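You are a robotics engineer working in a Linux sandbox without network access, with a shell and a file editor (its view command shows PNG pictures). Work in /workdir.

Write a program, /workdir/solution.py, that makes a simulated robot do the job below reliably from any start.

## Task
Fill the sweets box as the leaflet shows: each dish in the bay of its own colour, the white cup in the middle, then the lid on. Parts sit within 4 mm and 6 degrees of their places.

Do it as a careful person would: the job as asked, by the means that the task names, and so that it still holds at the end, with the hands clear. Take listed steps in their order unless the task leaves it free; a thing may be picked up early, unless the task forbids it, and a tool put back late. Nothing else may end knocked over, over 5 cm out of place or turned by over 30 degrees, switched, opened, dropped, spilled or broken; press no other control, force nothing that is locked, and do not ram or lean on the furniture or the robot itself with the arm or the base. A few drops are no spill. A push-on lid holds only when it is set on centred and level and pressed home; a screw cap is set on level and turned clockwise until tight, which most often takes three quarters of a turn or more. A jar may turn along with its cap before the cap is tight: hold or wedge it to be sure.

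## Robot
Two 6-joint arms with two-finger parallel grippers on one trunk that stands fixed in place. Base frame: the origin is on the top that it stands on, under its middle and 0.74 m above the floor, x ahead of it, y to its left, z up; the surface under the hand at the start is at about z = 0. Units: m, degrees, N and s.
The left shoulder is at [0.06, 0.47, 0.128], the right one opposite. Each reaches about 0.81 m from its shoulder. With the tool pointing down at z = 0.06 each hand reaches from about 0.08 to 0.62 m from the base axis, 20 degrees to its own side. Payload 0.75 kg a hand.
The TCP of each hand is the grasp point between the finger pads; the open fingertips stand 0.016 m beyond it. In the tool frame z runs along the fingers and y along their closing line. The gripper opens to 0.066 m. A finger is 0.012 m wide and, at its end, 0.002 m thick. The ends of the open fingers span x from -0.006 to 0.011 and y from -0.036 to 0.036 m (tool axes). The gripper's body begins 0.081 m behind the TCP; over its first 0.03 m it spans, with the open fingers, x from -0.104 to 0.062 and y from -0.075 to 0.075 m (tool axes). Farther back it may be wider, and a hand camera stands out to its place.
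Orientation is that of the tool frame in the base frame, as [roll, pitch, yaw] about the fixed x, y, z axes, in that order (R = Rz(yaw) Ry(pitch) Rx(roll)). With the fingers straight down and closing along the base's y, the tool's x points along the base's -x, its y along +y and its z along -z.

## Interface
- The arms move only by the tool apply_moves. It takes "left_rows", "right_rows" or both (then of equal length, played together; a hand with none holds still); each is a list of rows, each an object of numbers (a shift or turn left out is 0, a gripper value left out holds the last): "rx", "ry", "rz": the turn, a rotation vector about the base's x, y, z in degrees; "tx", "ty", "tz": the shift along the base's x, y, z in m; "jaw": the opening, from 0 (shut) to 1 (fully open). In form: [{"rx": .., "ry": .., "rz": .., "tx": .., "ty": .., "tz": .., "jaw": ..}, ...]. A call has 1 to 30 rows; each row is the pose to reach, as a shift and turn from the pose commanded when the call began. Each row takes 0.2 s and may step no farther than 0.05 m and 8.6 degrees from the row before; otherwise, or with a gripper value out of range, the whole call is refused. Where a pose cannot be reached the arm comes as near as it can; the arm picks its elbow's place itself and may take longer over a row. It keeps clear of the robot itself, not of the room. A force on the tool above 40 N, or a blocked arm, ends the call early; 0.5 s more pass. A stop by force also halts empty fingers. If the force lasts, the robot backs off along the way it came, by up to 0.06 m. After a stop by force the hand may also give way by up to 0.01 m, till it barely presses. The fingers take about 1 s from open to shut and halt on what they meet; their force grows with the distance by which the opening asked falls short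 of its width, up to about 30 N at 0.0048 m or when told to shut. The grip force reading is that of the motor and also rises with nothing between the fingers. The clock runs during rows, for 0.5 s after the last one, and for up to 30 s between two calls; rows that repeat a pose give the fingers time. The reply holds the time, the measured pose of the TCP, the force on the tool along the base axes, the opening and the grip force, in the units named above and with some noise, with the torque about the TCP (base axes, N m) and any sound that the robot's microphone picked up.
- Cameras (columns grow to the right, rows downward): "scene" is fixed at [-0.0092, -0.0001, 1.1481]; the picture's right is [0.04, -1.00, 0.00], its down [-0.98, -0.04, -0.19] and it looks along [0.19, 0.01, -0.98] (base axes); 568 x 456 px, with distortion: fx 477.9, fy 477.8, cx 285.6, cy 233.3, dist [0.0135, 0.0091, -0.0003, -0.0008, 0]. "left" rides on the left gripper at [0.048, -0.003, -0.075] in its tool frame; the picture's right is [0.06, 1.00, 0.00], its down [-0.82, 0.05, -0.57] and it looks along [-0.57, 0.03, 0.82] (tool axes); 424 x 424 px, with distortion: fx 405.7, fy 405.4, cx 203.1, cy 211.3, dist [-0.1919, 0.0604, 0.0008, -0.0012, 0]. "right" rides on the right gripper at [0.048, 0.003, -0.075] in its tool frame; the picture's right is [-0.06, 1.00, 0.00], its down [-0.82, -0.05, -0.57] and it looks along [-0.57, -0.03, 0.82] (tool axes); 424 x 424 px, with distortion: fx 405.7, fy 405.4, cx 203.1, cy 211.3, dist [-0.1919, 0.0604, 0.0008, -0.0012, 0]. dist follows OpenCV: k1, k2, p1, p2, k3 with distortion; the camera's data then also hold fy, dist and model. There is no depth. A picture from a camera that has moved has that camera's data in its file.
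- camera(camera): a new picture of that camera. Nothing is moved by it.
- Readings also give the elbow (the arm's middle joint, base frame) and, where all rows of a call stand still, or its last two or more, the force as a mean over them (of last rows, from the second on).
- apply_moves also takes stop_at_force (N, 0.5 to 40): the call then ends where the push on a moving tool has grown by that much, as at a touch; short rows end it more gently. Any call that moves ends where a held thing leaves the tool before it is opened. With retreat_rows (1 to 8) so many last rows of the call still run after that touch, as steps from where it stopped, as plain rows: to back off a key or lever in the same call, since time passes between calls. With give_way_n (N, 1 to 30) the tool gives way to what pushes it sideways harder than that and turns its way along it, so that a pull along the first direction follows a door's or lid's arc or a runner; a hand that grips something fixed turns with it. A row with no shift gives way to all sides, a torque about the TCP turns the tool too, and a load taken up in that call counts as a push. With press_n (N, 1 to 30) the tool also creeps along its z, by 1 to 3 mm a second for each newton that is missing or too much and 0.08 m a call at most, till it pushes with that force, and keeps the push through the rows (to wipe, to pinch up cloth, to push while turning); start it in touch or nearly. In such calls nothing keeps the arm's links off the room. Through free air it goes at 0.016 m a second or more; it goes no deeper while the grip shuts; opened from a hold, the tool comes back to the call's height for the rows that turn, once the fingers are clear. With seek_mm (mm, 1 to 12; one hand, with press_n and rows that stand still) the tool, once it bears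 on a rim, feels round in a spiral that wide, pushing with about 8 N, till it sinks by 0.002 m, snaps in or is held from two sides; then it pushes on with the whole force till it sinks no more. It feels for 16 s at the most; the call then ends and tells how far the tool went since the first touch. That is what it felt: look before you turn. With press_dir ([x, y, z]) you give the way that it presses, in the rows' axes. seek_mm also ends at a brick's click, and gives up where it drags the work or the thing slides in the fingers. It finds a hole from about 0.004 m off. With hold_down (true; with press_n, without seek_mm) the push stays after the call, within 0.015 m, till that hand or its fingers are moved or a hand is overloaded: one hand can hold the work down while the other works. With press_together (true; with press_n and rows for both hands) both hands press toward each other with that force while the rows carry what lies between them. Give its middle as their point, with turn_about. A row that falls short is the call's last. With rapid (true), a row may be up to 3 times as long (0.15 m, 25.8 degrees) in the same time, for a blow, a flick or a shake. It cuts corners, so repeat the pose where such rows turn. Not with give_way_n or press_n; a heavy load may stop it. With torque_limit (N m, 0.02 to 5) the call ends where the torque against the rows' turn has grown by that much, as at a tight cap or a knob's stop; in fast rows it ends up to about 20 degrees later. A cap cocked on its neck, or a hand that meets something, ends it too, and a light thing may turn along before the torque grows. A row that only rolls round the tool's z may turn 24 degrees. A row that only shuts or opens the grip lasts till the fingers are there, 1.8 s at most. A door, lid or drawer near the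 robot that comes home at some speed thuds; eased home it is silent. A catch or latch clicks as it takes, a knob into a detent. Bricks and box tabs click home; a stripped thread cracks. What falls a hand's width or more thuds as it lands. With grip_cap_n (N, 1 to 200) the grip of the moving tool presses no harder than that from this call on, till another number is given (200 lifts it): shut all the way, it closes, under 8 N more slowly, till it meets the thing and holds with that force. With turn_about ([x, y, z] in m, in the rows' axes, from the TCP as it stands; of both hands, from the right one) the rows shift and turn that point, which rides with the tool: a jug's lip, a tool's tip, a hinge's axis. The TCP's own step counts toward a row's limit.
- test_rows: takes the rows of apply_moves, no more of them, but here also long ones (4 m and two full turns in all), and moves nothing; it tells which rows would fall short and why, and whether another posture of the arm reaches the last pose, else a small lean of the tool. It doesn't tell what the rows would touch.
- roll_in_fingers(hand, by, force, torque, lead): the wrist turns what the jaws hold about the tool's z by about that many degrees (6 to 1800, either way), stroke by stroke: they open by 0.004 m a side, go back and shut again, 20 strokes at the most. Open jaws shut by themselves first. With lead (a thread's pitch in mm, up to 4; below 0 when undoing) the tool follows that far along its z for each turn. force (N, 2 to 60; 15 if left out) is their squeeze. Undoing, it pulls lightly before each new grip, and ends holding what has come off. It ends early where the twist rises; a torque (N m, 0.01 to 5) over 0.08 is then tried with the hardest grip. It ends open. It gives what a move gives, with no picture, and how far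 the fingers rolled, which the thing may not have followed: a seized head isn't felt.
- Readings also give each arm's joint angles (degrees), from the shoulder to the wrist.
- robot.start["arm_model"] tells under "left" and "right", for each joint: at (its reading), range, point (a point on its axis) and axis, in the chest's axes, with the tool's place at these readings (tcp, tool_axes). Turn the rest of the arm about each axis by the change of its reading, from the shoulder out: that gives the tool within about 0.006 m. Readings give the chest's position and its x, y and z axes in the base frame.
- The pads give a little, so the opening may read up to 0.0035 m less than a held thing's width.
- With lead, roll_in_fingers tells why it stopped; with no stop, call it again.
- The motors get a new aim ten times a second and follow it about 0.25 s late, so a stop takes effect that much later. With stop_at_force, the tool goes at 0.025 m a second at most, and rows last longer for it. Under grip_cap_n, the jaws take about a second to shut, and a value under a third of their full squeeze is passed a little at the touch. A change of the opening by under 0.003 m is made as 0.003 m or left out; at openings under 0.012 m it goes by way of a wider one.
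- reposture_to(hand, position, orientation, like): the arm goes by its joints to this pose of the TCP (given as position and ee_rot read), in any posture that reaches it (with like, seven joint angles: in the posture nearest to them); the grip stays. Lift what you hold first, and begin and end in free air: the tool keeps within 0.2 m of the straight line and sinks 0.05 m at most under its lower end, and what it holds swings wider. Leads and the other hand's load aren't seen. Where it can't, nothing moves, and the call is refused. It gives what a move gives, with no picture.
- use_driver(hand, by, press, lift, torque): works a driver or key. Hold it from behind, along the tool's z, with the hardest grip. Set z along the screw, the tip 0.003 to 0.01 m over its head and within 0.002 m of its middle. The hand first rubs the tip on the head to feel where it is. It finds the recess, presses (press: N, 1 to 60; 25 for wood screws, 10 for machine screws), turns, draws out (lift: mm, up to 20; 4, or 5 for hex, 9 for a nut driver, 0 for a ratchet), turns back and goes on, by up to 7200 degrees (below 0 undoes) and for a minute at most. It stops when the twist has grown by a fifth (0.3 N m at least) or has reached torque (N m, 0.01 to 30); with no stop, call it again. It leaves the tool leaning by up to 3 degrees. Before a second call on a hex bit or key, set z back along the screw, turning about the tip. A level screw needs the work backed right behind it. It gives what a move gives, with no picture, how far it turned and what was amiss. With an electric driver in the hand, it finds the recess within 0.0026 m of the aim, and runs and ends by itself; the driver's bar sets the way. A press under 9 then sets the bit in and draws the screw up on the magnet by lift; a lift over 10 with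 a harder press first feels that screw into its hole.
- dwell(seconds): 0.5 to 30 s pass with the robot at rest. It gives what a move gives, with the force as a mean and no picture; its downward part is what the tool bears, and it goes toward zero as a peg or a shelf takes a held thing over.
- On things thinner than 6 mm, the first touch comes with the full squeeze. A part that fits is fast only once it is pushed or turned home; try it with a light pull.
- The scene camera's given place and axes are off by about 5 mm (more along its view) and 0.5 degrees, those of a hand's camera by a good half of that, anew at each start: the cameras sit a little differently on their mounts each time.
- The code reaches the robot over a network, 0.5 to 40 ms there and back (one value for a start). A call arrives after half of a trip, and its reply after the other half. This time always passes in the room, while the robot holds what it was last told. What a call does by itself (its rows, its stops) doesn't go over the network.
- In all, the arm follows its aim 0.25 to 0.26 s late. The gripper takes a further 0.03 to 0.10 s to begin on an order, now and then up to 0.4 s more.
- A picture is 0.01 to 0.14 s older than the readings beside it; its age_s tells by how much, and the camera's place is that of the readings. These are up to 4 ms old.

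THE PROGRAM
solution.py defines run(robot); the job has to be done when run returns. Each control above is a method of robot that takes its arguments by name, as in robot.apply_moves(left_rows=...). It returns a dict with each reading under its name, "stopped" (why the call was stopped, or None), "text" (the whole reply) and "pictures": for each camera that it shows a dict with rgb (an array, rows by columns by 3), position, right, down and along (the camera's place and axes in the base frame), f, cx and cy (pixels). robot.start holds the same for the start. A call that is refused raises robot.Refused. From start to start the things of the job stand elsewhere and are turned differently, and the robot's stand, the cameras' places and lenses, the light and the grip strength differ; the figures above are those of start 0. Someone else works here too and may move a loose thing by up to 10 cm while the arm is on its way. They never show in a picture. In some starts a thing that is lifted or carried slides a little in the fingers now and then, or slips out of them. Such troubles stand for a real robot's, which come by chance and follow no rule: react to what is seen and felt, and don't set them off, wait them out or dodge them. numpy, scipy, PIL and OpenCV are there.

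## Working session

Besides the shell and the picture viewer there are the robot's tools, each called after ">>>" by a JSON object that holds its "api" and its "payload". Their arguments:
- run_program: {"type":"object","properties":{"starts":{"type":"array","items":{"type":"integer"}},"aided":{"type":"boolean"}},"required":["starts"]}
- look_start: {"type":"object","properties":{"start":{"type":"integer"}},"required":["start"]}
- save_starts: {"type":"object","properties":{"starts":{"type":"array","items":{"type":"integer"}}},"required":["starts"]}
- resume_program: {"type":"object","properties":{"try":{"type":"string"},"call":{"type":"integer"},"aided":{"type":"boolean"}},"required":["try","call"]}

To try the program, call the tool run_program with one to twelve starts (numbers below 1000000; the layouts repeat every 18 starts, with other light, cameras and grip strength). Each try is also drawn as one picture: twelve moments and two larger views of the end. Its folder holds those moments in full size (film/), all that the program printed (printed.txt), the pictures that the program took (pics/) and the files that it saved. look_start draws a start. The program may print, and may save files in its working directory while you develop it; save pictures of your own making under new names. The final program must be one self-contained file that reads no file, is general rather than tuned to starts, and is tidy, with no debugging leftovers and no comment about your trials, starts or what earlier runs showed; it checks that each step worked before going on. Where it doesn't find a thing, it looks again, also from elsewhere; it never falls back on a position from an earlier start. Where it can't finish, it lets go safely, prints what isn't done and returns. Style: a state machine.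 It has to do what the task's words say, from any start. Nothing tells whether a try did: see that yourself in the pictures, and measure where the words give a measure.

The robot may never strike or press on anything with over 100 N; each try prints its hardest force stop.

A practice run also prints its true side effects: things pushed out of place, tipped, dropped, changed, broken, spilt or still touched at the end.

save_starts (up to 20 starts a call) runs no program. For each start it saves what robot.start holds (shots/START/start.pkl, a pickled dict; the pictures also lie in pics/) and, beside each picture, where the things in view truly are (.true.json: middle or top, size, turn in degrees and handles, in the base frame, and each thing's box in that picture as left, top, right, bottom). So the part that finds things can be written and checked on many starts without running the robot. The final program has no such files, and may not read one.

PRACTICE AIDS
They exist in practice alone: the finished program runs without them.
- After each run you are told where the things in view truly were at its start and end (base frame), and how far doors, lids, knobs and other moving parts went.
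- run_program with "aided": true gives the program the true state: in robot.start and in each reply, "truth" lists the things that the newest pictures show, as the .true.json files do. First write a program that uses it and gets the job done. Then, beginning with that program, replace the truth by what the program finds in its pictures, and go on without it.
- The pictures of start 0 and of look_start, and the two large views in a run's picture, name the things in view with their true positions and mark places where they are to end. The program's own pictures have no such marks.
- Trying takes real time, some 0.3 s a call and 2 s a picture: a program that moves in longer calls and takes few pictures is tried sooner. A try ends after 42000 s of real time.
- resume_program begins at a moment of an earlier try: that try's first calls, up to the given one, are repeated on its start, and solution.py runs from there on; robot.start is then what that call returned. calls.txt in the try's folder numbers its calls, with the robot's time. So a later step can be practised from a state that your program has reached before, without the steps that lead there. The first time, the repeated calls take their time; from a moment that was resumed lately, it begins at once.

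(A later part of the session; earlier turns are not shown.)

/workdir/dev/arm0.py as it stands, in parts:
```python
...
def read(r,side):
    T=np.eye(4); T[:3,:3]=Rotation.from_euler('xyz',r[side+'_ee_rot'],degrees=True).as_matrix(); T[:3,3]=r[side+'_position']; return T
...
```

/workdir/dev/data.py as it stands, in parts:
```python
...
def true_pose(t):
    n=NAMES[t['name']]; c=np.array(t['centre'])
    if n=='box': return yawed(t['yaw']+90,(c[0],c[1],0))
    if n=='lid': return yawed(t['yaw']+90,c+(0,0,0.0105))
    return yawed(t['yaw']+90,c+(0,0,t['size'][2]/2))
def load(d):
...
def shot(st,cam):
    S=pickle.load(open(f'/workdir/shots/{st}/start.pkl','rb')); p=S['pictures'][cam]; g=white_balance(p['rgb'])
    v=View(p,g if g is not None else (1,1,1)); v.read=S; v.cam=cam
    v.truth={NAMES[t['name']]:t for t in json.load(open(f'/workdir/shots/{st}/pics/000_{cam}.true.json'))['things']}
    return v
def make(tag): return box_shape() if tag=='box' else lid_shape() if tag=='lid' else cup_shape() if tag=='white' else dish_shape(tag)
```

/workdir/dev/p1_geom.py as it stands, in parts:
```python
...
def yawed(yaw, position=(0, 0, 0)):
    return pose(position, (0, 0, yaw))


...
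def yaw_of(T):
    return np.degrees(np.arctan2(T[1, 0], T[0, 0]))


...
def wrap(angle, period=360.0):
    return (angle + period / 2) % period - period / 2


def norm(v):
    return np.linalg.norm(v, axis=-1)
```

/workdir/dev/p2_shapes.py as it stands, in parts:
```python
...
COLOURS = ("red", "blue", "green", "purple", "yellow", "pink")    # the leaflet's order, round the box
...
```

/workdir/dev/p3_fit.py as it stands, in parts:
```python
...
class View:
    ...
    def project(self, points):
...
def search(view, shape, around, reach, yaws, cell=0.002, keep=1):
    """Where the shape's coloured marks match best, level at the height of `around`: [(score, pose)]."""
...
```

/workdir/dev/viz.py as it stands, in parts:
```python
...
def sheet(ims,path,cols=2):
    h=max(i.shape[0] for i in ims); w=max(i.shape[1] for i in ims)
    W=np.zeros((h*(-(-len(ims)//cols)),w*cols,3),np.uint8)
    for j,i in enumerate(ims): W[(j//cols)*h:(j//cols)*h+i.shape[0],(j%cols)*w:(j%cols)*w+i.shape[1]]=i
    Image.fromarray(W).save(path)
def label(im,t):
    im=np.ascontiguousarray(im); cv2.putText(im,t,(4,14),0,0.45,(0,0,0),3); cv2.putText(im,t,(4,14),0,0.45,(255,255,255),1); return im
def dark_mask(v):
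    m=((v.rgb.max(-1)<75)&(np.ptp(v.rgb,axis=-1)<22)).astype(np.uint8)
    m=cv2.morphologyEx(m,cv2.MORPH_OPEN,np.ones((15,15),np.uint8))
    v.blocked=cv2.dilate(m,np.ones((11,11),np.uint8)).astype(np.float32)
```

View /tmp/a.png

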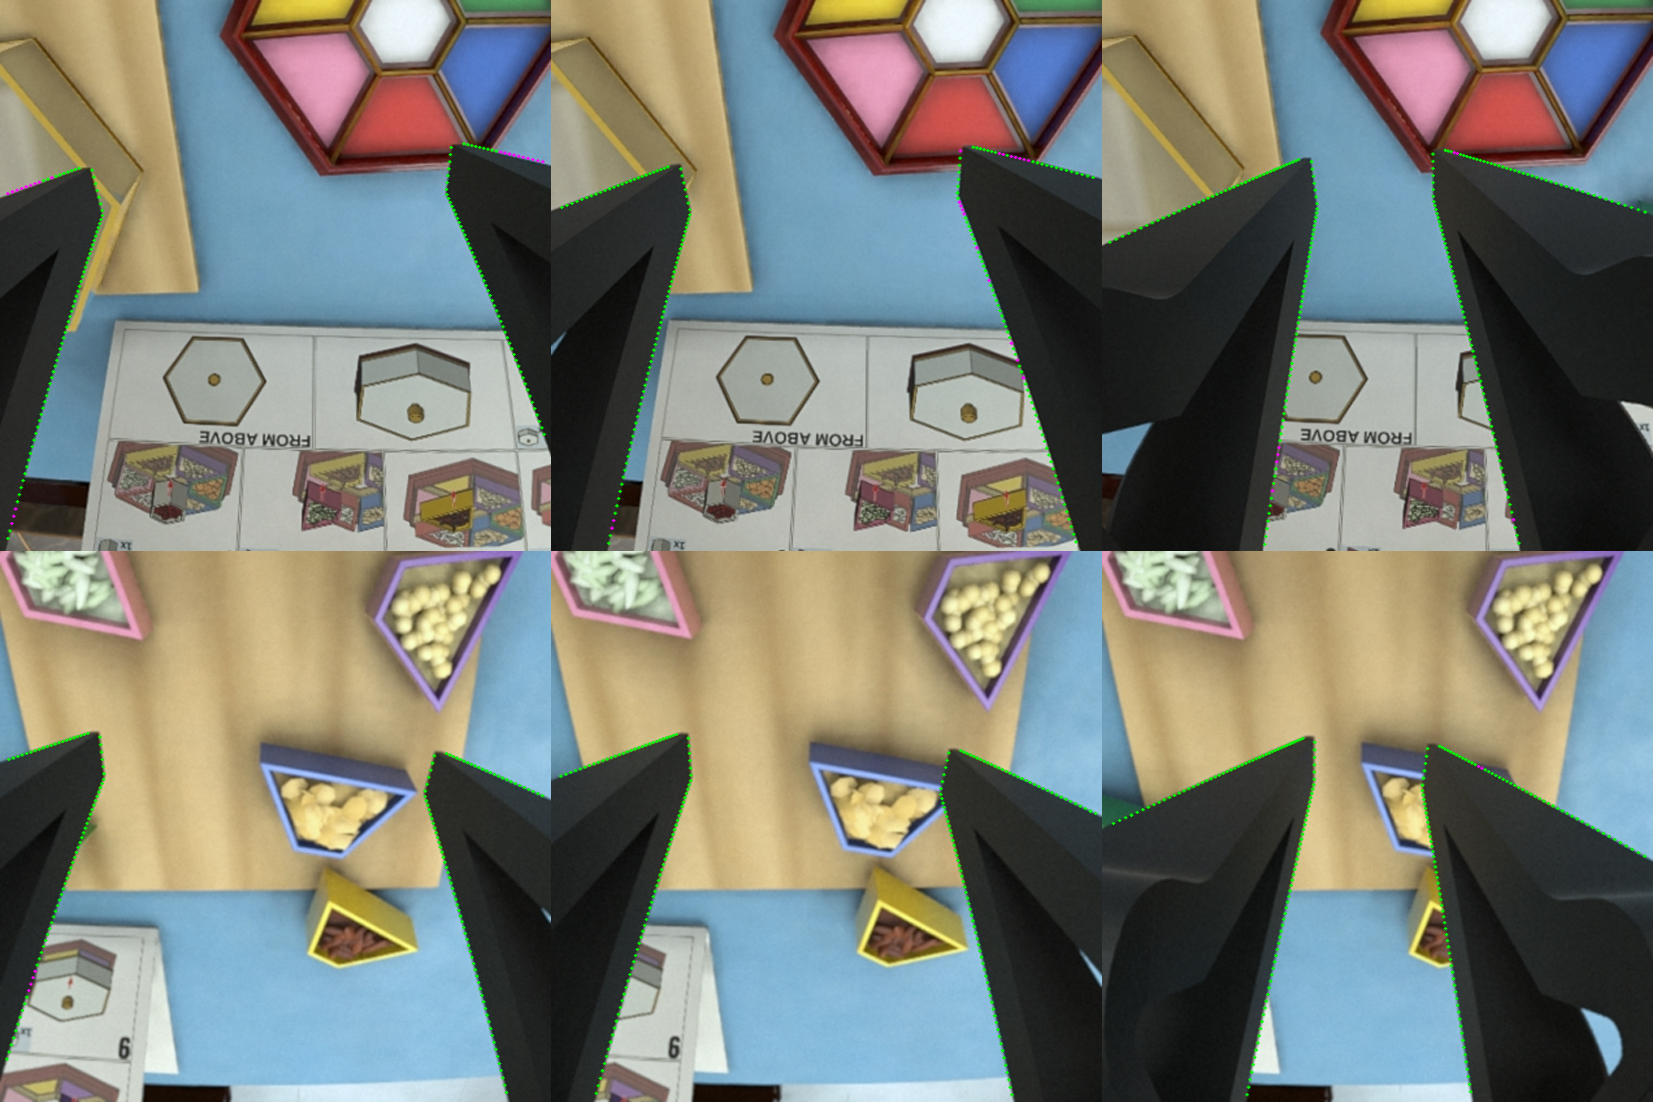

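```bash
cd /workdir/dev; sed -i 's/^G.update(xa=.*/G.update(xa=0.0076, xb=-0.0023, xc=-0.0281, yc=0.0071, xd=0.0215, yd=0.0336, tip_t=0.002, tip_y=0.0)/' p2_shapes.py
cat > t7.py <<'E'
from data import *
import time
views=[shot(st,'scene') for st in range(18)]+[[v for v in load(f'../runs/005_start{st}') if v.cam=='scene'][0] for st in (1,2,3,4)]
for i,v in enumerate(views):
    out=[]
    t0=time.time()
    for n in ('box',)+COLOURS+('white','lid'):
        s=make(n); z={'box':0,'lid':0.058,'white':0.046}.get(n,0.034)
        yaws=range(0,60,6) if n in('lid','white') else range(0,360,12)
        r=search(v,s,(0.33,0,z),(0.33,0.55),yaws,cell=0.003,keep=2)
        if n in v.truth:
            Tt=true_pose(v.truth[n]); d=norm(r[0][1][:2,3]-Tt[:2,3]); dy=wrap(yaw_of(r[0][1])-yaw_of(Tt),60 if n in('lid','white') else 360)
            bad='*' if d>0.03 else '~' if abs(dy)>20 else ' '
        else: bad='?'
        out.append(f"{n[:3]} {r[0][0]:.2f}/{r[1][0]:.2f}{bad}")
    print(i,' '.join(out),round(time.time()-t0,1))
E
python t7.py
```

```text
0 box 0.39/0.21  red 0.80/0.59  blu 0.83/0.48  gre 0.26/0.11  pur 0.68/0.45  yel 0.35/0.30* pin 0.36/0.29* whi 0.70/0.15  lid 0.47/0.22  0.9
1 box 0.73/0.34  red 0.82/0.50  blu 0.73/0.45  gre 0.36/0.18  pur 0.67/0.45  yel 0.70/0.35  pin 0.58/0.16  whi 0.45/0.34  lid 0.53/0.23  0.9
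2 box 0.23/0.12  red 0.82/0.32  blu 0.83/0.38  gre 0.15/0.11* pur 0.64/0.39  yel 0.52/0.32  pin 0.52/0.18  whi 0.14/0.14? lid 0.36/0.18  1.0
3 box 0.66/0.28  red 0.82/0.49  blu 0.47/0.30* gre 0.29/0.18  pur 0.74/0.38  yel 0.48/0.30  pin 0.75/0.22  whi 0.82/0.34  lid 0.15/0.15* 1.0
4 box 0.64/0.28  red 0.78/0.76* blu 0.54/0.44  gre 0.15/0.15* pur 0.34/0.30  yel 0.57/0.33  pin 0.27/0.23* whi 0.71/0.34  lid 0.26/0.26* 0.9
5 box 0.72/0.29  red 0.52/0.35* blu 0.61/0.39  gre 0.10/0.10* pur 0.49/0.41  yel 0.71/0.36  pin 0.18/0.14* whi 0.79/0.37  lid 0.36/0.16  0.9
6 box 0.62/0.28  red 0.76/0.49  blu 0.73/0.43  gre 0.35/0.15  pur 0.61/0.44  yel 0.34/0.27* pin 0.74/0.22  whi 0.70/0.32  lid 0.49/0.18  1.0
7 box 0.67/0.29  red 0.75/0.48* blu 0.46/0.36  gre 0.34/0.17  pur 0.69/0.34  yel 0.32/0.29* pin 0.62/0.19  whi 0.74/0.31  lid 0.40/0.17* 1.0
8 box 0.72/0.33  red 0.79/0.52  blu 0.79/0.36  gre 0.36/0.15  pur 0.22/0.20* yel 0.59/0.32  pin 0.71/0.28  whi 0.81/0.36  lid 0.14/0.13* 1.0
9 box 0.68/0.30  red 0.85/0.51  blu 0.48/0.44* gre 0.19/0.11  pur 0.68/0.41  yel 0.48/0.35  pin 0.65/0.22  whi 0.84/0.35  lid 0.36/0.18  1.0
10 box 0.08/0.07  red 0.40/0.40* blu 0.45/0.39  gre 0.49/0.21  pur 0.55/0.45  yel 0.30/0.16~ pin 0.47/0.20  whi 0.74/0.49  lid 0.11/0.09* 1.0
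11 box 0.48/0.23  red 0.88/0.38  blu 0.79/0.45  gre 0.12/0.11~ pur 0.72/0.40  yel 0.35/0.30* pin 0.75/0.20  whi 0.81/0.30  lid 0.61/0.22  1.0
12 box 0.66/0.29  red 0.50/0.50* blu 0.80/0.54  gre 0.47/0.19  pur 0.64/0.46  yel 0.47/0.36  pin 0.54/0.21  whi 0.51/0.35  lid 0.45/0.22  1.0
13 box 0.60/0.28  red 0.72/0.52  blu 0.61/0.52  gre 0.28/0.13  pur 0.67/0.21  yel 0.66/0.31  pin 0.31/0.19* whi 0.72/0.33  lid 0.16/0.15* 1.0
14 box 0.11/0.10* red 0.66/0.28  blu 0.46/0.45* gre 0.39/0.16  pur 0.65/0.45  yel 0.17/0.15* pin 0.72/0.35  whi 0.47/0.15  lid 0.14/0.13* 1.0
15 box 0.71/0.32  red 0.50/0.48* blu 0.44/0.34  gre 0.55/0.23  pur 0.72/0.45  yel 0.53/0.33  pin 0.57/0.22  whi 0.84/0.34  lid 0.60/0.22  1.0
16 box 0.71/0.32  red 0.80/0.60  blu 0.71/0.50  gre 0.15/0.15* pur 0.65/0.23  yel 0.40/0.32  pin 0.45/0.31  whi 0.82/0.34  lid 0.26/0.16  1.0
17 box 0.62/0.26  red 0.70/0.49  blu 0.72/0.49  gre 0.42/0.19  pur 0.48/0.43  yel 0.31/0.28* pin 0.64/0.19  whi 0.67/0.32  lid 0.69/0.24  1.0
18 box 0.73/0.34  red 0.82/0.50  blu 0.73/0.47  gre 0.51/0.21  pur 0.68/0.45  yel 0.72/0.32  pin 0.51/0.16  whi 0.82/0.34  lid 0.54/0.24  1.0
19 box 0.69/0.30  red 0.82/0.51  blu 0.83/0.37  gre 0.43/0.13  pur 0.72/0.42  yel 0.54/0.34  pin 0.51/0.17  whi 0.81/0.35  lid 0.64/0.28  1.0
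20 box 0.68/0.31  red 0.83/0.49  blu 0.47/0.43* gre 0.46/0.16  pur 0.75/0.38  yel 0.54/0.30  pin 0.76/0.22  whi 0.84/0.34  lid 0.70/0.23  1.0
21 box 0.64/0.28  red 0.79/0.76  blu 0.56/0.48  gre 0.61/0.22  pur 0.35/0.31  yel 0.59/0.33  pin 0.29/0.24* whi 0.72/0.33  lid 0.53/0.28  1.0
```

```bash
cd /workdir/dev; cat > t8.py <<'E'
from data import *
views=[[v for v in load(f'../runs/005_start{st}') if v.cam=='scene'][0] for st in (1,2,3,4)]
ims=[]
for v in views:
    c=v.project(np.array([0.3,0.0,0.0])).astype(int)
    a=np.clip(v.rgb,0,255).astype(np.uint8)[max(c[1]-110,0):c[1]+110,max(c[0]-260,0):c[0]+240]
    ims.append(cv2.resize(a,None,fx=2,fy=2,interpolation=cv2.INTER_CUBIC))
sheet(ims,'/tmp/a.png',2)
E
python t8.py
```

```text
(no output)
```

View /tmp/a.png

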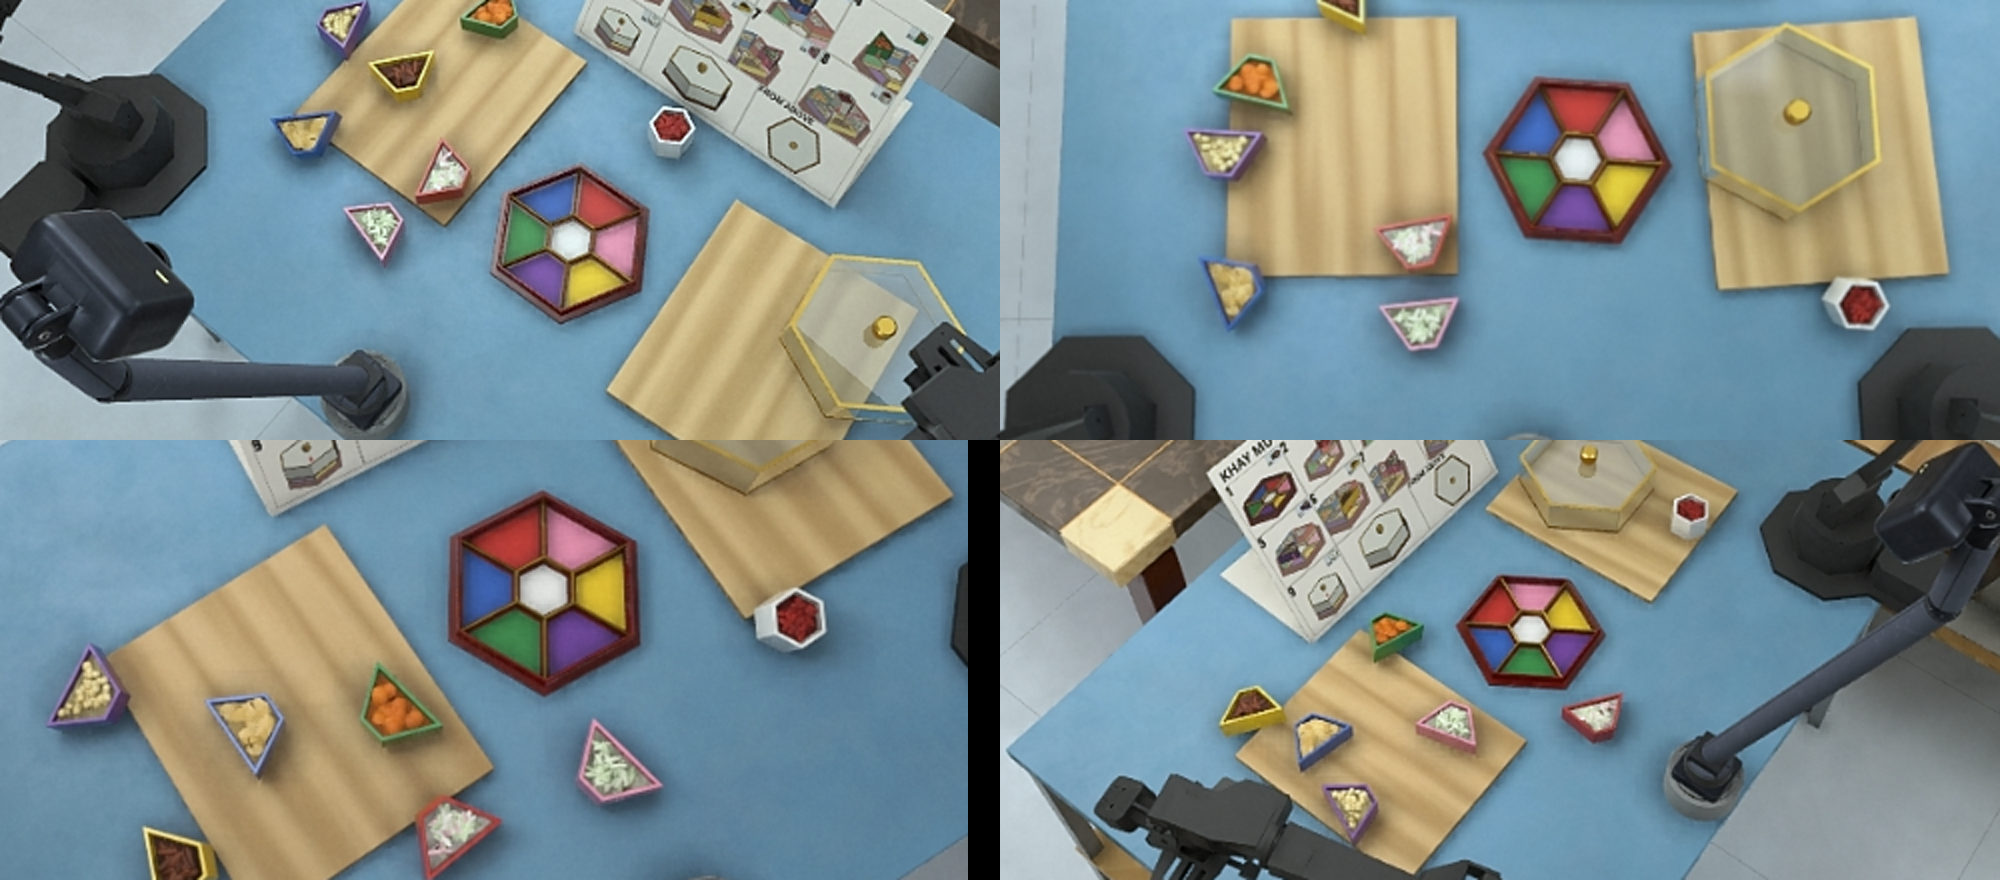

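```bash
cd /workdir/dev; cat > t9.py <<'E'
from data import *
import time
for st in range(18):
    t=shot(st,'scene').truth; l=t['leaflet']; 
    print(st,np.round(l['centre'],3),l['yaw'],l['size'],'|',[(n,np.round(t[n]['centre'][:2],2).tolist()) for n in t if n not in('leaflet','board1','board2') and t[n]['centre'][0]>l['centre'][0]-0.21])
for st in (1,2,3,4):
    V=load(f'../runs/005_start{st}')
    for v in V[9:]:
        dark_mask(v); s=make(v.tag); Tt=true_pose(v.truth[v.tag])
        yaws=range(0,60,6) if v.tag in('lid','white') else range(0,360,10)
        t0=time.time()
        sc,T=search(v,s,Tt[:3,3],0.05,yaws,cell=0.002)[0]
        f=fit(v,s,T,reaches=(14,8,5,3,2),trust=(0.02,10))
        R=read(v.read,v.cam); b=R[:2,3]-(0.06,0.47 if v.cam=='left' else -0.47); h=np.degrees(np.arctan2(b[1],b[0])); y=yaw_of(R@np.diag([-1,1,-1,1.]))
        n=f.T[:3,2]; nh=np.degrees(yawed(-h)[:3,:3]@n)[:2]; nt=np.degrees(yawed(-y)[:3,:3]@n)[:2]
        size=v.truth[v.tag]['size'][2]; cz=v.truth[v.tag]['centre'][2]
        print(st,v.cam[0],v.tag[:4].ljust(4),f"sc{sc:.2f} sh{f.share:.2f} n{f.count:3d} r{norm(b):.2f} z{R[2,3]:.2f} rel{wrap(y-h):5.0f} head",nh.round(1),'tool',nt.round(1),'dyaw',round(wrap(yaw_of(f.T)-yaw_of(Tt),60),1),'d',((f.T[:3,3]-Tt[:3,3])*1000).round(0),'cz',cz)
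E
python t9.py | cut -c1-170
```

```text
0 [0.615 0.011 0.133] -91.0 [0.42, 0.193, 0.265] | [('yellow', [0.43, 0.32]), ('white', [0.41, -0.21])]
1 [ 0.645 -0.096  0.133] -91.0 [0.42, 0.193, 0.265] | [('green', [0.5, 0.2]), ('white', [0.5, -0.08])]
2 [ 0.659 -0.084  0.133] -91.0 [0.42, 0.193, 0.265] | [('yellow', [0.55, 0.21])]
3 [ 0.65  -0.074  0.133] -92.0 [0.42, 0.193, 0.265] | [('purple', [0.47, 0.37])]
4 [ 0.65  -0.064  0.133] -92.0 [0.42, 0.193, 0.265] | [('blue', [0.45, 0.27]), ('green', [0.48, 0.08]), ('yellow', [0.55, 0.28])]
5 [ 0.596 -0.042  0.133] -88.0 [0.42, 0.193, 0.265] | [('red', [0.5, 0.26]), ('green', [0.44, -0.03]), ('pink', [0.42, 0.4])]
6 [ 0.601 -0.043  0.133] -90.0 [0.42, 0.193, 0.265] | [('green', [0.42, 0.2]), ('yellow', [0.45, 0.34])]
7 [ 0.664 -0.051  0.133] -90.0 [0.42, 0.193, 0.265] | [('red', [0.47, 0.13]), ('green', [0.48, -0.05]), ('yellow', [0.46, 0.31])]
8 [ 0.653 -0.095  0.133] -91.0 [0.42, 0.193, 0.265] | [('yellow', [0.48, 0.27])]
9 [ 0.6   -0.012  0.133] -87.0 [0.42, 0.193, 0.265] | [('blue', [0.48, 0.35]), ('green', [0.43, -0.01])]
10 [ 0.655 -0.04   0.133] -88.0 [0.42, 0.193, 0.265] | [('yellow', [0.45, 0.24])]
11 [ 0.658 -0.089  0.133] -91.0 [0.42, 0.193, 0.265] | [('yellow', [0.51, 0.27])]
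12 [ 0.66  -0.078  0.133] -88.0 [0.42, 0.193, 0.265] | [('red', [0.53, 0.24])]
13 [0.65  0.02  0.133] -91.0 [0.42, 0.193, 0.265] | [('red', [0.53, 0.34])]
14 [0.664 0.029 0.133] -90.0 [0.42, 0.193, 0.265] | [('green', [0.46, 0.24]), ('purple', [0.54, 0.39]), ('white', [0.48, -0.04])]
15 [ 0.608 -0.019  0.133] -89.0 [0.42, 0.193, 0.265] | [('yellow', [0.41, 0.34])]
16 [ 0.648 -0.053  0.133] -92.0 [0.42, 0.193, 0.265] | [('green', [0.46, 0.27])]
17 [ 0.651 -0.039  0.133] -90.0 [0.42, 0.193, 0.265] | [('red', [0.47, 0.22]), ('green', [0.48, 0.11]), ('yellow', [0.52, 0.33]), ('white', [0.49, -0.13])]
1 l red  sc0.90 sh0.99 n173 r0.35 z0.17 rel   19 head [-2.4  0.3] tool [-2.2  1.1] dyaw -0.6 d [ -3. -10.   2.] cz 0.025
1 l red  sc0.87 sh0.90 n257 r0.40 z0.09 rel   37 head [-1.6  1. ] tool [-0.6  1.8] dyaw -0.7 d [-3. -4.  1.] cz 0.025
1 l blue sc0.83 sh0.99 n160 r0.17 z0.18 rel   23 head [ -9.8 -10.6] tool [-13.2  -5.9] dyaw 1.6 d [ -6. -10.   2.] cz 0.021
1 l blue sc0.80 sh0.93 n231 r0.23 z0.09 rel   78 head [ -9.3 -10.7] tool [-12.4   6.9] dyaw 2.5 d [-8. -4.  0.] cz 0.021
1 l gree sc0.83 sh0.97 n154 r0.44 z0.17 rel   15 head [-2.2  1.6] tool [-1.7  2.1] dyaw -0.7 d [ 3. -6.  3.] cz 0.025
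1 l gree sc0.83 sh0.91 n245 r0.49 z0.09 rel    2 head [-2.2  1.5] tool [-2.2  1.6] dyaw -0.7 d [ 1. -2.  2.] cz 0.025
1 l purp sc0.81 sh0.99 n151 r0.26 z0.17 rel   35 head [ 0.  10.1] tool [5.9 8.2] dyaw -0.1 d [ 3. -4.  1.] cz 0.019
1 l purp sc0.74 sh0.89 n221 r0.30 z0.09 rel   42 head [0.9 9.8] tool [7.2 6.8] dyaw 0.1 d [ 1. -0.  1.] cz 0.019
1 l yell sc0.86 sh1.00 n172 r0.30 z0.17 rel   16 head [-2.3  0.8] tool [-2.   1.4] dyaw -0.7 d [ 1. -7.  3.] cz 0.025
1 l yell sc0.90 sh0.91 n284 r0.35 z0.09 rel  -43 head [-2.9  1.2] tool [-2.9 -1.1] dyaw -0.3 d [ 1. -5.  2.] cz 0.025
1 l pink sc0.81 sh0.99 n182 r0.29 z0.17 rel   -4 head [-2.1  0.8] tool [-2.2  0.6] dyaw -0.6 d [ -4. -11.   3.] cz 0.015
1 l pink sc0.82 sh1.00 n244 r0.34 z0.09 rel  -38 head [-2.1  1. ] tool [-2.3 -0.5] dyaw -0.3 d [-3. -8.  2.] cz 0.015
1 l box  sc0.74 sh0.88 n471 r0.52 z0.17 rel   -0 head [-2.  1.] tool [-2.  1.] dyaw -1.2 d [ -3. -12.   4.] cz 0.01
1 l box  sc0.65 sh0.97 n617 r0.55 z0.08 rel  -40 head [-2.1  1. ] tool [-2.3 -0.6] dyaw -1.0 d [-2. -9.  3.] cz 0.01
1 r box  sc0.66 sh0.95 n472 r0.38 z0.20 rel    0 head [0.1 1.9] tool [0.1 1.9] dyaw -1.8 d [12. -2. -5.] cz 0.01
1 r box  sc0.55 sh0.95 n499 r0.46 z0.09 rel   55 head [0.1 1.7] tool [1.4 0.9] dyaw -1.4 d [ 3.  1. -5.] cz 0.01
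1 r whit sc0.83 sh0.98 n126 r0.51 z0.18 rel    0 head [-0.5  1.9] tool [-0.5  1.9] dyaw -1.7 d [ 8. -2. -4.] cz 0.022
1 r whit sc0.74 sh0.95 n176 r0.55 z0.09 rel   61 head [-0.5  1.7] tool [1.3 1.2] dyaw -1.4 d [ 2.  2. -5.] cz 0.022
1 r lid  sc0.37 sh0.97 n271 r0.23 z0.28 rel   -0 head [ 1.6 -3.1] tool [ 1.6 -3.1] dyaw -1.4 d [  5. -12.   3.] cz 0.049
1 r lid  sc0.19 sh0.29 n 84 r0.28 z0.23 rel   36 head [-6.1 -6. ] tool [-8.4 -1.2] dyaw 2.9 d [ -0. -13. -16.] cz 0.049
1 r lid  sc0.24 sh0.47 n 95 r0.32 z0.16 rel   46 head [-4.6 -8.1] tool [-9.  -2.4] dyaw -1.1 d [-3. -6. -7.] cz 0.049
2 l red  sc0.86 sh0.98 n153 r0.33 z0.17 rel  -17 head [-1.5 -2.7] tool [-0.7 -3. ] dyaw 3.8 d [ 9. -4.  0.] cz 0.025
2 l red  sc0.83 sh0.95 n257 r0.38 z0.09 rel   31 head [-1.7 -1.7] tool [-2.4 -0.6] dyaw 3.3 d [ -1. -10.   1.] cz 0.025
2 l blue sc0.85 sh0.71 n130 r0.16 z0.17 rel   19 head [ 2.4 -6.3] tool [ 0.2 -6.8] dyaw 3.0 d [ 3.  1. 12.] cz 0.023
2 l blue sc0.80 sh0.95 n275 r0.19 z0.09 rel   21 head [-7.5 -9.7] tool [-10.5  -6.3] dyaw 3.1 d [-1. -6.  1.] cz 0.023
2 l gree sc0.84 sh0.94 n167 r0.35 z0.17 rel   -1 head [-1.4 -2.7] tool [-1.4 -2.8] dyaw 4.4 d [6. 4. 2.] cz 0.025
2 l gree sc0.81 sh0.92 n293 r0.40 z0.09 rel  -39 head [-1.2 -2.9] tool [ 0.9 -3. ] dyaw 3.9 d [-0.  0.  0.] cz 0.025
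2 l purp sc0.84 sh0.98 n167 r0.26 z0.17 rel    7 head [-1.5 -2.8] tool [-1.9 -2.6] dyaw 4.7 d [6. 4. 3.] cz 0.025
2 l purp sc0.82 sh0.82 n250 r0.31 z0.09 rel   33 head [-1.6 -1.7] tool [-2.3 -0.5] dyaw 3.9 d [ 2. -4.  3.] cz 0.025
2 l yell sc0.77 sh1.00 n164 r0.48 z0.17 rel  -11 head [6.5 2. ] tool [6.  3.3] dyaw 5.3 d [9. 3. 1.] cz 0.022
2 l yell sc0.76 sh1.00 n262 r0.53 z0.09 rel  -14 head [6.5 2.1] tool [5.7 3.7] dyaw 5.0 d [ 2. -3.  0.] cz 0.022
2 l pink sc0.84 sh0.98 n177 r0.31 z0.17 rel  -34 head [-1.4 -3.2] tool [ 0.6 -3.4] dyaw 4.7 d [10. -7. -1.] cz 0.015
2 l pink sc0.80 sh1.00 n231 r0.36 z0.09 rel  -63 head [-1.7 -2.9] tool [ 1.8 -2.8] dyaw 4.3 d [ 2. -6. -1.] cz 0.015
2 l box  sc0.74 sh0.89 n499 r0.54 z0.17 rel   -0 head [-1.5 -2.7] tool [-1.5 -2.7] dyaw 4.9 d [ 8. -7.  1.] cz 0.01
2 l box  sc0.63 sh0.94 n569 r0.55 z0.07 rel   31 head [-1.6 -2.7] tool [-2.8 -1.5] dyaw 4.3 d [ 2. -9.  2.] cz 0.01
2 r box  sc0.68 sh0.92 n512 r0.42 z0.21 rel    0 head [ 0.5 -4. ] tool [ 0.5 -4. ] dyaw -0.6 d [-17.   4.   7.] cz 0.01
2 r box  sc0.55 sh0.93 n506 r0.48 z0.09 rel  -27 head [-0.  -3.8] tool [ 1.7 -3.4] dyaw -1.5 d [-10.  -0.   6.] cz 0.01
2 r whit sc0.79 sh1.00 n111 r0.16 z0.19 rel    0 head [-8.9  4. ] tool [-8.9  4. ] dyaw -1.1 d [-20.   8.   6.] cz 0.026
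2 r whit sc0.75 sh0.99 n213 r0.16 z0.11 rel   11 head [-9.6  3.9] tool [-8.7  5.7] dyaw -2.1 d [-15.   4.   6.] cz 0.026
2 r lid  sc0.23 sh0.25 n 73 r0.24 z0.29 rel    1 head [ 2.4 -1.4] tool [ 2.4 -1.4] dyaw -11.3 d [-18.  10.   0.] cz 0.05
2 r lid  sc0.30 sh0.38 n124 r0.29 z0.23 rel   30 head [-6.5 -6.6] tool [-8.9 -2.5] dyaw -0.5 d [-16.   7.   5.] cz 0.05
2 r lid  sc0.23 sh0.22 n 42 r0.32 z0.16 rel  -31 head [-2.4 -1.3] tool [-1.4 -2.3] dyaw 5.9 d [-13.   8.   4.] cz 0.05
3 l red  sc0.79 sh0.97 n163 r0.28 z0.18 rel  -11 head [ -3.1 -12.3] tool [ -0.8 -12.6] dyaw 0.7 d [-3.  6.  3.] cz 0.02
3 l red  sc0.75 sh0.94 n256 r0.33 z0.09 rel  -47 head [ -2.7 -12.4] tool [  7.2 -10.4] dyaw 0.8 d [-1.  3.  4.] cz 0.02
3 l blue sc0.81 sh0.98 n196 r0.31 z0.17 rel  -12 head [1.4 0.7] tool [1.2 1. ] dyaw 1.6 d [-2.  5.  2.] cz 0.025
3 l blue sc0.77 sh0.90 n245 r0.36 z0.09 rel   21 head [2.2 1.2] tool [2.4 0.3] dyaw 1.7 d [-1.  5.  3.] cz 0.025
3 l gree sc0.79 sh0.97 n187 r0.35 z0.17 rel  -26 head [1.4 1. ] tool [0.8 1.5] dyaw 1.2 d [0. 5. 3.] cz 0.025
3 l gree sc0.77 sh0.97 n278 r0.42 z0.09 rel  -88 head [0.9 0.8] tool [-0.8  1. ] dyaw 1.4 d [2. 2. 5.] cz 0.025
3 l purp sc0.74 sh0.98 n167 r0.35 z0.17 rel    5 head [-1.1  9.2] tool [-0.4  9.3] dyaw 0.8 d [-4.  5.  1.] cz 0.022
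3 l purp sc0.66 sh0.87 n202 r0.42 z0.09 rel   91 head [-1.8  9.2] tool [9.3 1.6] dyaw 1.0 d [-5.  2.  3.] cz 0.022
3 l yell sc0.67 sh0.99 n165 r0.18 z0.17 rel   14 head [-1.1 12.8] tool [ 2.1 12.7] dyaw 1.1 d [-4.  7.  1.] cz 0.02
3 l yell sc0.63 sh0.88 n239 r0.23 z0.09 rel   24 head [-0.9 12.9] tool [ 4.5 12.1] dyaw 1.3 d [-2.  7.  3.] cz 0.02
3 l pink sc0.77 sh0.98 n180 r0.42 z0.17 rel  -15 head [1.1 1.3] tool [0.7 1.5] dyaw 0.9 d [2. 7. 4.] cz 0.015
3 l pink sc0.74 sh1.00 n272 r0.46 z0.09 rel  -21 head [1.2 1. ] tool [0.7 1.3] dyaw 1.2 d [3. 6. 5.] cz 0.015
3 l box  sc0.71 sh0.97 n533 r0.53 z0.17 rel   -0 head [1.4 1.1] tool [1.4 1.1] dyaw 0.6 d [-1.  9.  3.] cz 0.01
3 l box  sc0.56 sh0.97 n570 r0.55 z0.08 rel  -37 head [1.2 1. ] tool [0.3 1.5] dyaw 0.7 d [3. 6. 5.] cz 0.01
3 r box  sc0.70 sh0.96 n487 r0.42 z0.20 rel    0 head [0.2 3.3] tool [0.2 3.3] dyaw -1.6 d [14. -5. -4.] cz 0.01
3 r box  sc0.60 sh0.93 n515 r0.49 z0.09 rel  -53 head [-0.6  2.8] tool [-2.6  1.2] dyaw -0.9 d [ 5.  4. -2.] cz 0.01
3 r whit sc0.79 sh1.00 n119 r0.20 z0.18 rel   -0 head [-6.4 14.4] tool [-6.4 14.4] dyaw 0.3 d [ 8. -4. -4.] cz 0.027
3 r whit sc0.70 sh1.00 n189 r0.24 z0.11 rel   20 head [-7.1 14. ] tool [-1.8 15.6] dyaw 1.5 d [ 1. -1. -5.] cz 0.027
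3 r lid  sc0.55 sh0.96 n245 r0.25 z0.28 rel   -0 head [0.  3.6] tool [-0.   3.6] dyaw -2.3 d [  6. -18.   4.] cz 0.05
3 r lid  sc0.20 sh0.60 n169 r0.32 z0.22 rel   53 head [-5.4 -2.2] tool [-5.  3.] dyaw -1.5 d [ -3. -21.  -7.] cz 0.05
3 r lid  sc0.53 sh0.96 n224 r0.33 z0.16 rel  -16 head [-0.3  3.2] tool [-1.2  3. ] dyaw -0.8 d [ 2. -5.  4.] cz 0.05
4 l red  sc0.89 sh0.78 n121 r0.40 z0.17 rel    8 head [ 1.1 -1.9] tool [ 0.9 -2. ] dyaw 5.0 d [ 12. -11.   1.] cz 0.015
4 l red  sc0.78 sh0.99 n227 r0.47 z0.09 rel   75 head [-1.2 -2.1] tool [-2.3  0.7] dyaw 4.2 d [ 5. -7. -4.] cz 0.015
4 l blue sc0.89 sh1.00 n176 r0.37 z0.17 rel   20 head [-1.6 -2.4] tool [-2.3 -1.7] dyaw 4.0 d [13.  5. -1.] cz 0.025
4 l blue sc0.86 sh1.00 n286 r0.42 z0.09 rel   15 head [-1.6 -2.2] tool [-2.2 -1.7] dyaw 3.5 d [ 8.  0. -2.] cz 0.025
4 l gree sc0.66 sh0.90 n151 r0.50 z0.17 rel  -18 head [  8.1 -11.7] tool [11.3 -8.6] dyaw 5.1 d [16. -8. -5.] cz 0.023
4 l gree sc0.77 sh0.91 n256 r0.55 z0.07 rel   49 head [  8.1 -10.7] tool [ -2.8 -13.1] dyaw 4.5 d [ 8. -5. -4.] cz 0.023
4 l purp sc0.84 sh0.97 n157 r0.26 z0.17 rel   34 head [-1.8 -2.1] tool [-2.7 -0.8] dyaw 3.4 d [13.  6. -1.] cz 0.025
4 l purp sc0.77 sh0.94 n253 r0.30 z0.09 rel   48 head [-1.9 -1.6] tool [-2.5  0.3] dyaw 2.7 d [ 7.  3. -2.] cz 0.025
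4 l yell sc0.79 sh0.98 n159 r0.45 z0.17 rel   10 head [8.8 2.8] tool [9.2 1.1] dyaw 3.7 d [16.  8. -0.] cz 0.02
4 l yell sc0.77 sh0.97 n268 r0.50 z0.09 rel  -40 head [9.1 2. ] tool [5.7 7.4] dyaw 3.6 d [11. -3. -3.] cz 0.02
4 l pink sc0.80 sh0.99 n173 r0.36 z0.17 rel  -31 head [-1.6 -2.2] tool [-0.3 -2.7] dyaw 3.2 d [14. -7. -5.] cz 0.025
4 l pink sc0.77 sh1.00 n258 r0.41 z0.09 rel   79 head [-1.6 -2.1] tool [-2.4  1.2] dyaw 3.0 d [ 6. -1. -3.] cz 0.025
4 l box  sc0.71 sh0.93 n512 r0.52 z0.17 rel    0 head [-1.2 -2.4] tool [-1.2 -2.4] dyaw 5.0 d [16. -9. -3.] cz 0.01
4 l box  sc0.58 sh0.95 n638 r0.55 z0.08 rel  -13 head [-1.3 -2.9] tool [-0.6 -3.1] dyaw 4.6 d [  8. -10.  -4.] cz 0.01
4 r box  sc0.79 sh0.94 n490 r0.40 z0.20 rel   -0 head [-1.7 -0.7] tool [-1.7 -0.7] dyaw -0.5 d [ 1. 11.  7.] cz 0.01
4 r box  sc0.58 sh0.96 n511 r0.49 z0.09 rel   94 head [-2.6 -0. ] tool [0.2 2.6] dyaw -0.6 d [3. 7. 4.] cz 0.01
4 r whit sc0.84 sh0.99 n137 r0.16 z0.19 rel   -0 head [-2.1  0.3] tool [-2.1  0.3] dyaw -1.2 d [2. 4. 4.] cz 0.032
4 r whit sc0.81 sh1.00 n204 r0.19 z0.11 rel  -37 head [-2.1  0.1] tool [-1.7 -1.2] dyaw -1.2 d [-2.  7.  3.] cz 0.032
4 r lid  sc0.57 sh0.97 n285 r0.25 z0.28 rel    0 head [-2.1  0.2] tool [-2.   0.2] dyaw -1.2 d [ 4.  2. 13.] cz 0.05
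4 r lid  sc0.29 sh0.61 n199 r0.29 z0.23 rel   23 head [-1.7 -4. ] tool [-3.1 -3. ] dyaw -0.8 d [-1. -5.  9.] cz 0.05
4 r lid  sc0.25 sh0.52 n138 r0.33 z0.16 rel   20 head [-6.5  6. ] tool [-4.   7.9] dyaw -1.3 d [-6.  4.  3.] cz 0.05
```

```bash
cd /workdir/dev; cat > t10.py <<'E'
from data import *
ims=[]
for st in (1,2,3,4):
    V=[v for v in load(f'../runs/005_start{st}') if v.tag=='lid']
    for v in V: ims.append(label(np.clip(v.rgb,0,255).astype(np.uint8),str(st)))
sheet([ims[i] for i in (0,3,6,9,1,4,7,10,2,5,8,11)],'/tmp/a.png',4)
E
python t10.py
```

```text
(no output)
```

View /tmp/a.png

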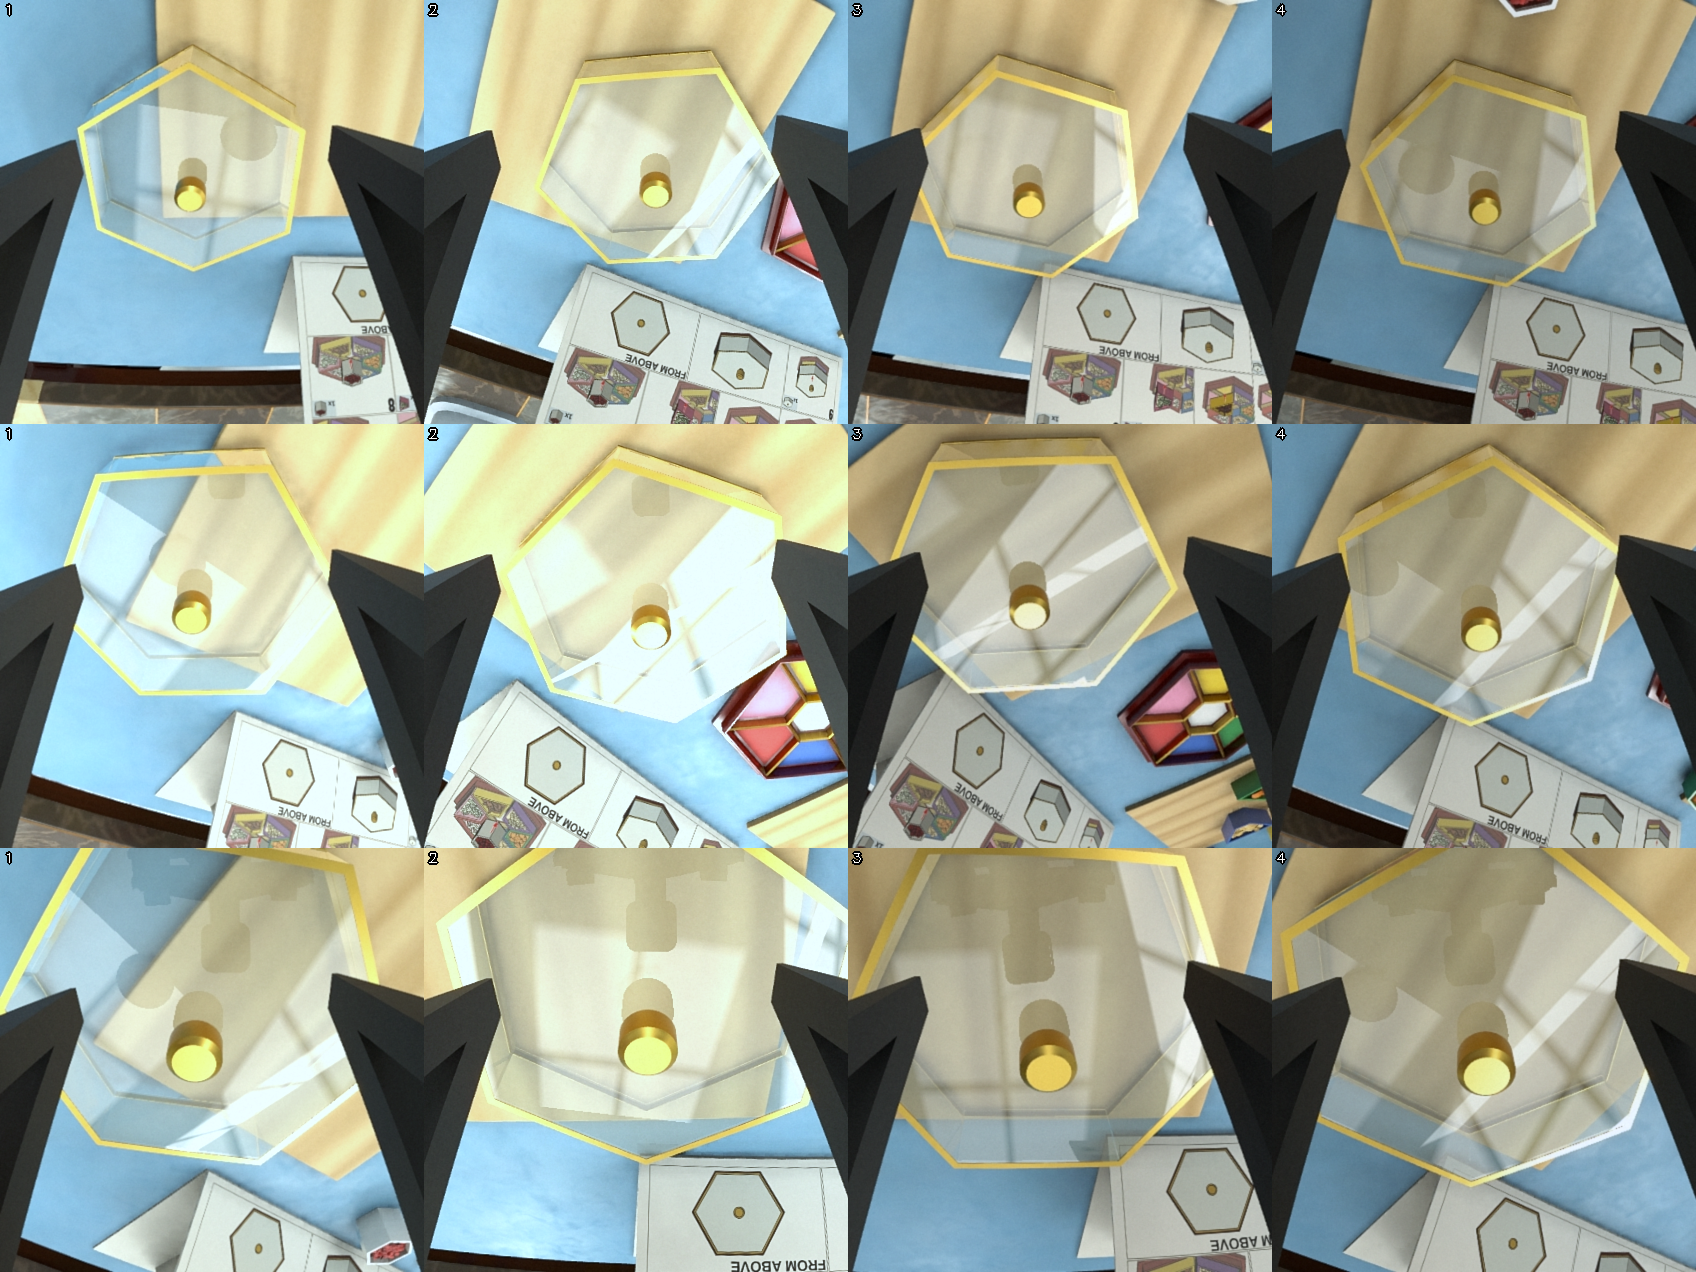

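```bash
cd /workdir/dev
python - <<'E'
import pickle,numpy as np
S=pickle.load(open('../shots/0/start.pkl','rb'))
for s in ('left','right'):
    m=S['arm_model'][s]
    for k in m: print(s,k,np.round(np.array(m[k],float),4).tolist() if not isinstance(m[k],(str,dict)) else m[k])
print([k for k in S])
L=pickle.load(open('../runs/005_start1/log.pkl','rb'))
print(L[5][3].keys() if L[5][0]=='move' else L[6][3].keys())
print([e for e in L if e[0]=='move'][12][3]['text'])
E
```

```text
left at [39.18, 2.08, 0.0, 80.58, 0.02, 98.16, 38.96]
left range [[-175.0, 175.0], [-104.0, 70.0], [0.0, 0.0], [2.0, 178.0], [-175.0, 175.0], [-105.0, 126.0], [-175.0, 175.0]]
left point [[0.06, 0.47, -0.048], [0.06, 0.47, 0.0], [0.06, 0.47, 0.0], [0.1146, 0.4255, 0.2977], [0.2683, 0.3002, 0.3232], [0.3452, 0.2376, 0.336], [0.344, 0.2385, 0.2313]]
left axis [[0.0, 0.0, -1.0], [0.6317, 0.7752, 0.0], [0.0, 0.0, 0.0], [0.6317, 0.7752, 0.0], [-0.7689, 0.6265, -0.1277], [0.6317, 0.7752, -0.0004], [0.0114, -0.0088, 0.9999]]
left slides [0.0, 0.0, 0.0, 0.0, 0.0, 0.0, 0.0]
left tcp [0.343, 0.2393, 0.1363]
left tool_axes [[-0.9999, 0.0029, 0.0106], [0.003, 1.0, 0.0087], [-0.0106, 0.0088, -0.9999]]
right at [62.2, 29.01, 0.0, 46.08, 0.07, 105.96, 61.89]
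right range [[-175.0, 175.0], [-104.0, 70.0], [0.0, 0.0], [2.0, 178.0], [-175.0, 175.0], [-105.0, 126.0], [-175.0, 175.0]]
right point [[0.06, -0.47, -0.048], [0.06, -0.47, 0.0], [0.06, -0.47, 0.0], [0.1521, -0.2952, 0.2335], [0.2423, -0.1243, 0.285], [0.2873, -0.0388, 0.3107], [0.2863, -0.0404, 0.206]]
right axis [[0.0, 0.0, 1.0], [-0.8846, 0.4664, 0.0], [0.0, 0.0, 0.0], [-0.8846, 0.4664, 0.0], [0.4507, 0.8548, 0.2573], [-0.8847, 0.4661, 0.0012], [-0.0096, -0.0157, -0.9998]]
right slides [0.0, 0.0, 0.0, 0.0, 0.0, 0.0, 0.0]
right tcp [0.2855, -0.0419, 0.111]
right tool_axes [[-1.0, -0.0048, 0.0088], [-0.0049, 0.9999, -0.0156], [-0.0088, -0.0157, -0.9998]]
['stopped', 'text', 'time_s', 'left_position', 'left_ee_rot', 'left_wrist_force', 'left_torque', 'left_width', 'left_grasp_force', 'left_joint angles', 'left_elbow', 'right_position', 'right_ee_rot', 'right_wrist_force', 'right_torque', 'right_width', 'right_grasp_force', 'right_joint angles', 'right_elbow', 'chest position', 'chest axes', 'pictures', 'arm_model']
dict_keys(['stopped', 'text', 'time_s', 'left_position', 'left_ee_rot', 'left_wrist_force', 'left_mean force', 'left_torque', 'left_width', 'left_grasp_force', 'left_joint angles', 'left_elbow', 'right_position', 'right_ee_rot', 'right_wrist_force', 'right_mean force', 'right_torque', 'right_width', 'right_grasp_force', 'right_joint angles', 'right_elbow', "left joints allow a turn about the tool's z of", 'chest position', 'chest axes', 'pictures'])
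time_s: 21.4
left_position: [0.3038, 0.5344, 0.2526]
left_ee_rot: [-179.4, 0.0, -165.1]
left_wrist_force: [5.1, 1.0, 1.8]
left_torque: [0.03, -0.16, 0.04]
left_width: 0.066
left_grasp_force: 0.1
left_joint angles: [-15.3, -20.0, 0.0, 105.8, 0.6, 94.3, -0.5]
left_elbow: [0.015, 0.458, 0.4298]
right_position: [0.3424, -0.0842, 0.2187]
right_ee_rot: [-179.4, -0.5, -179.8]
right_wrist_force: [-5.9, -8.3, -5.8]
right_torque: [0.25, -0.29, 0.0]
right_width: 0.0656
right_grasp_force: 0.1
right_joint angles: [53.8, 25.9, 0.0, 55.1, 0.1, 99.8, 53.6]
right_elbow: [0.169, -0.321, 0.3721]
right joints allow a turn about the tool's z of: [120.0, -220.0]
chest position: [-0.0, 0.0002, 0.1278]
chest axes: [[1.0, 0.0, 0.0], [0.0, 1.0, 0.0], [0.0, 0.0, 1.0]]
```

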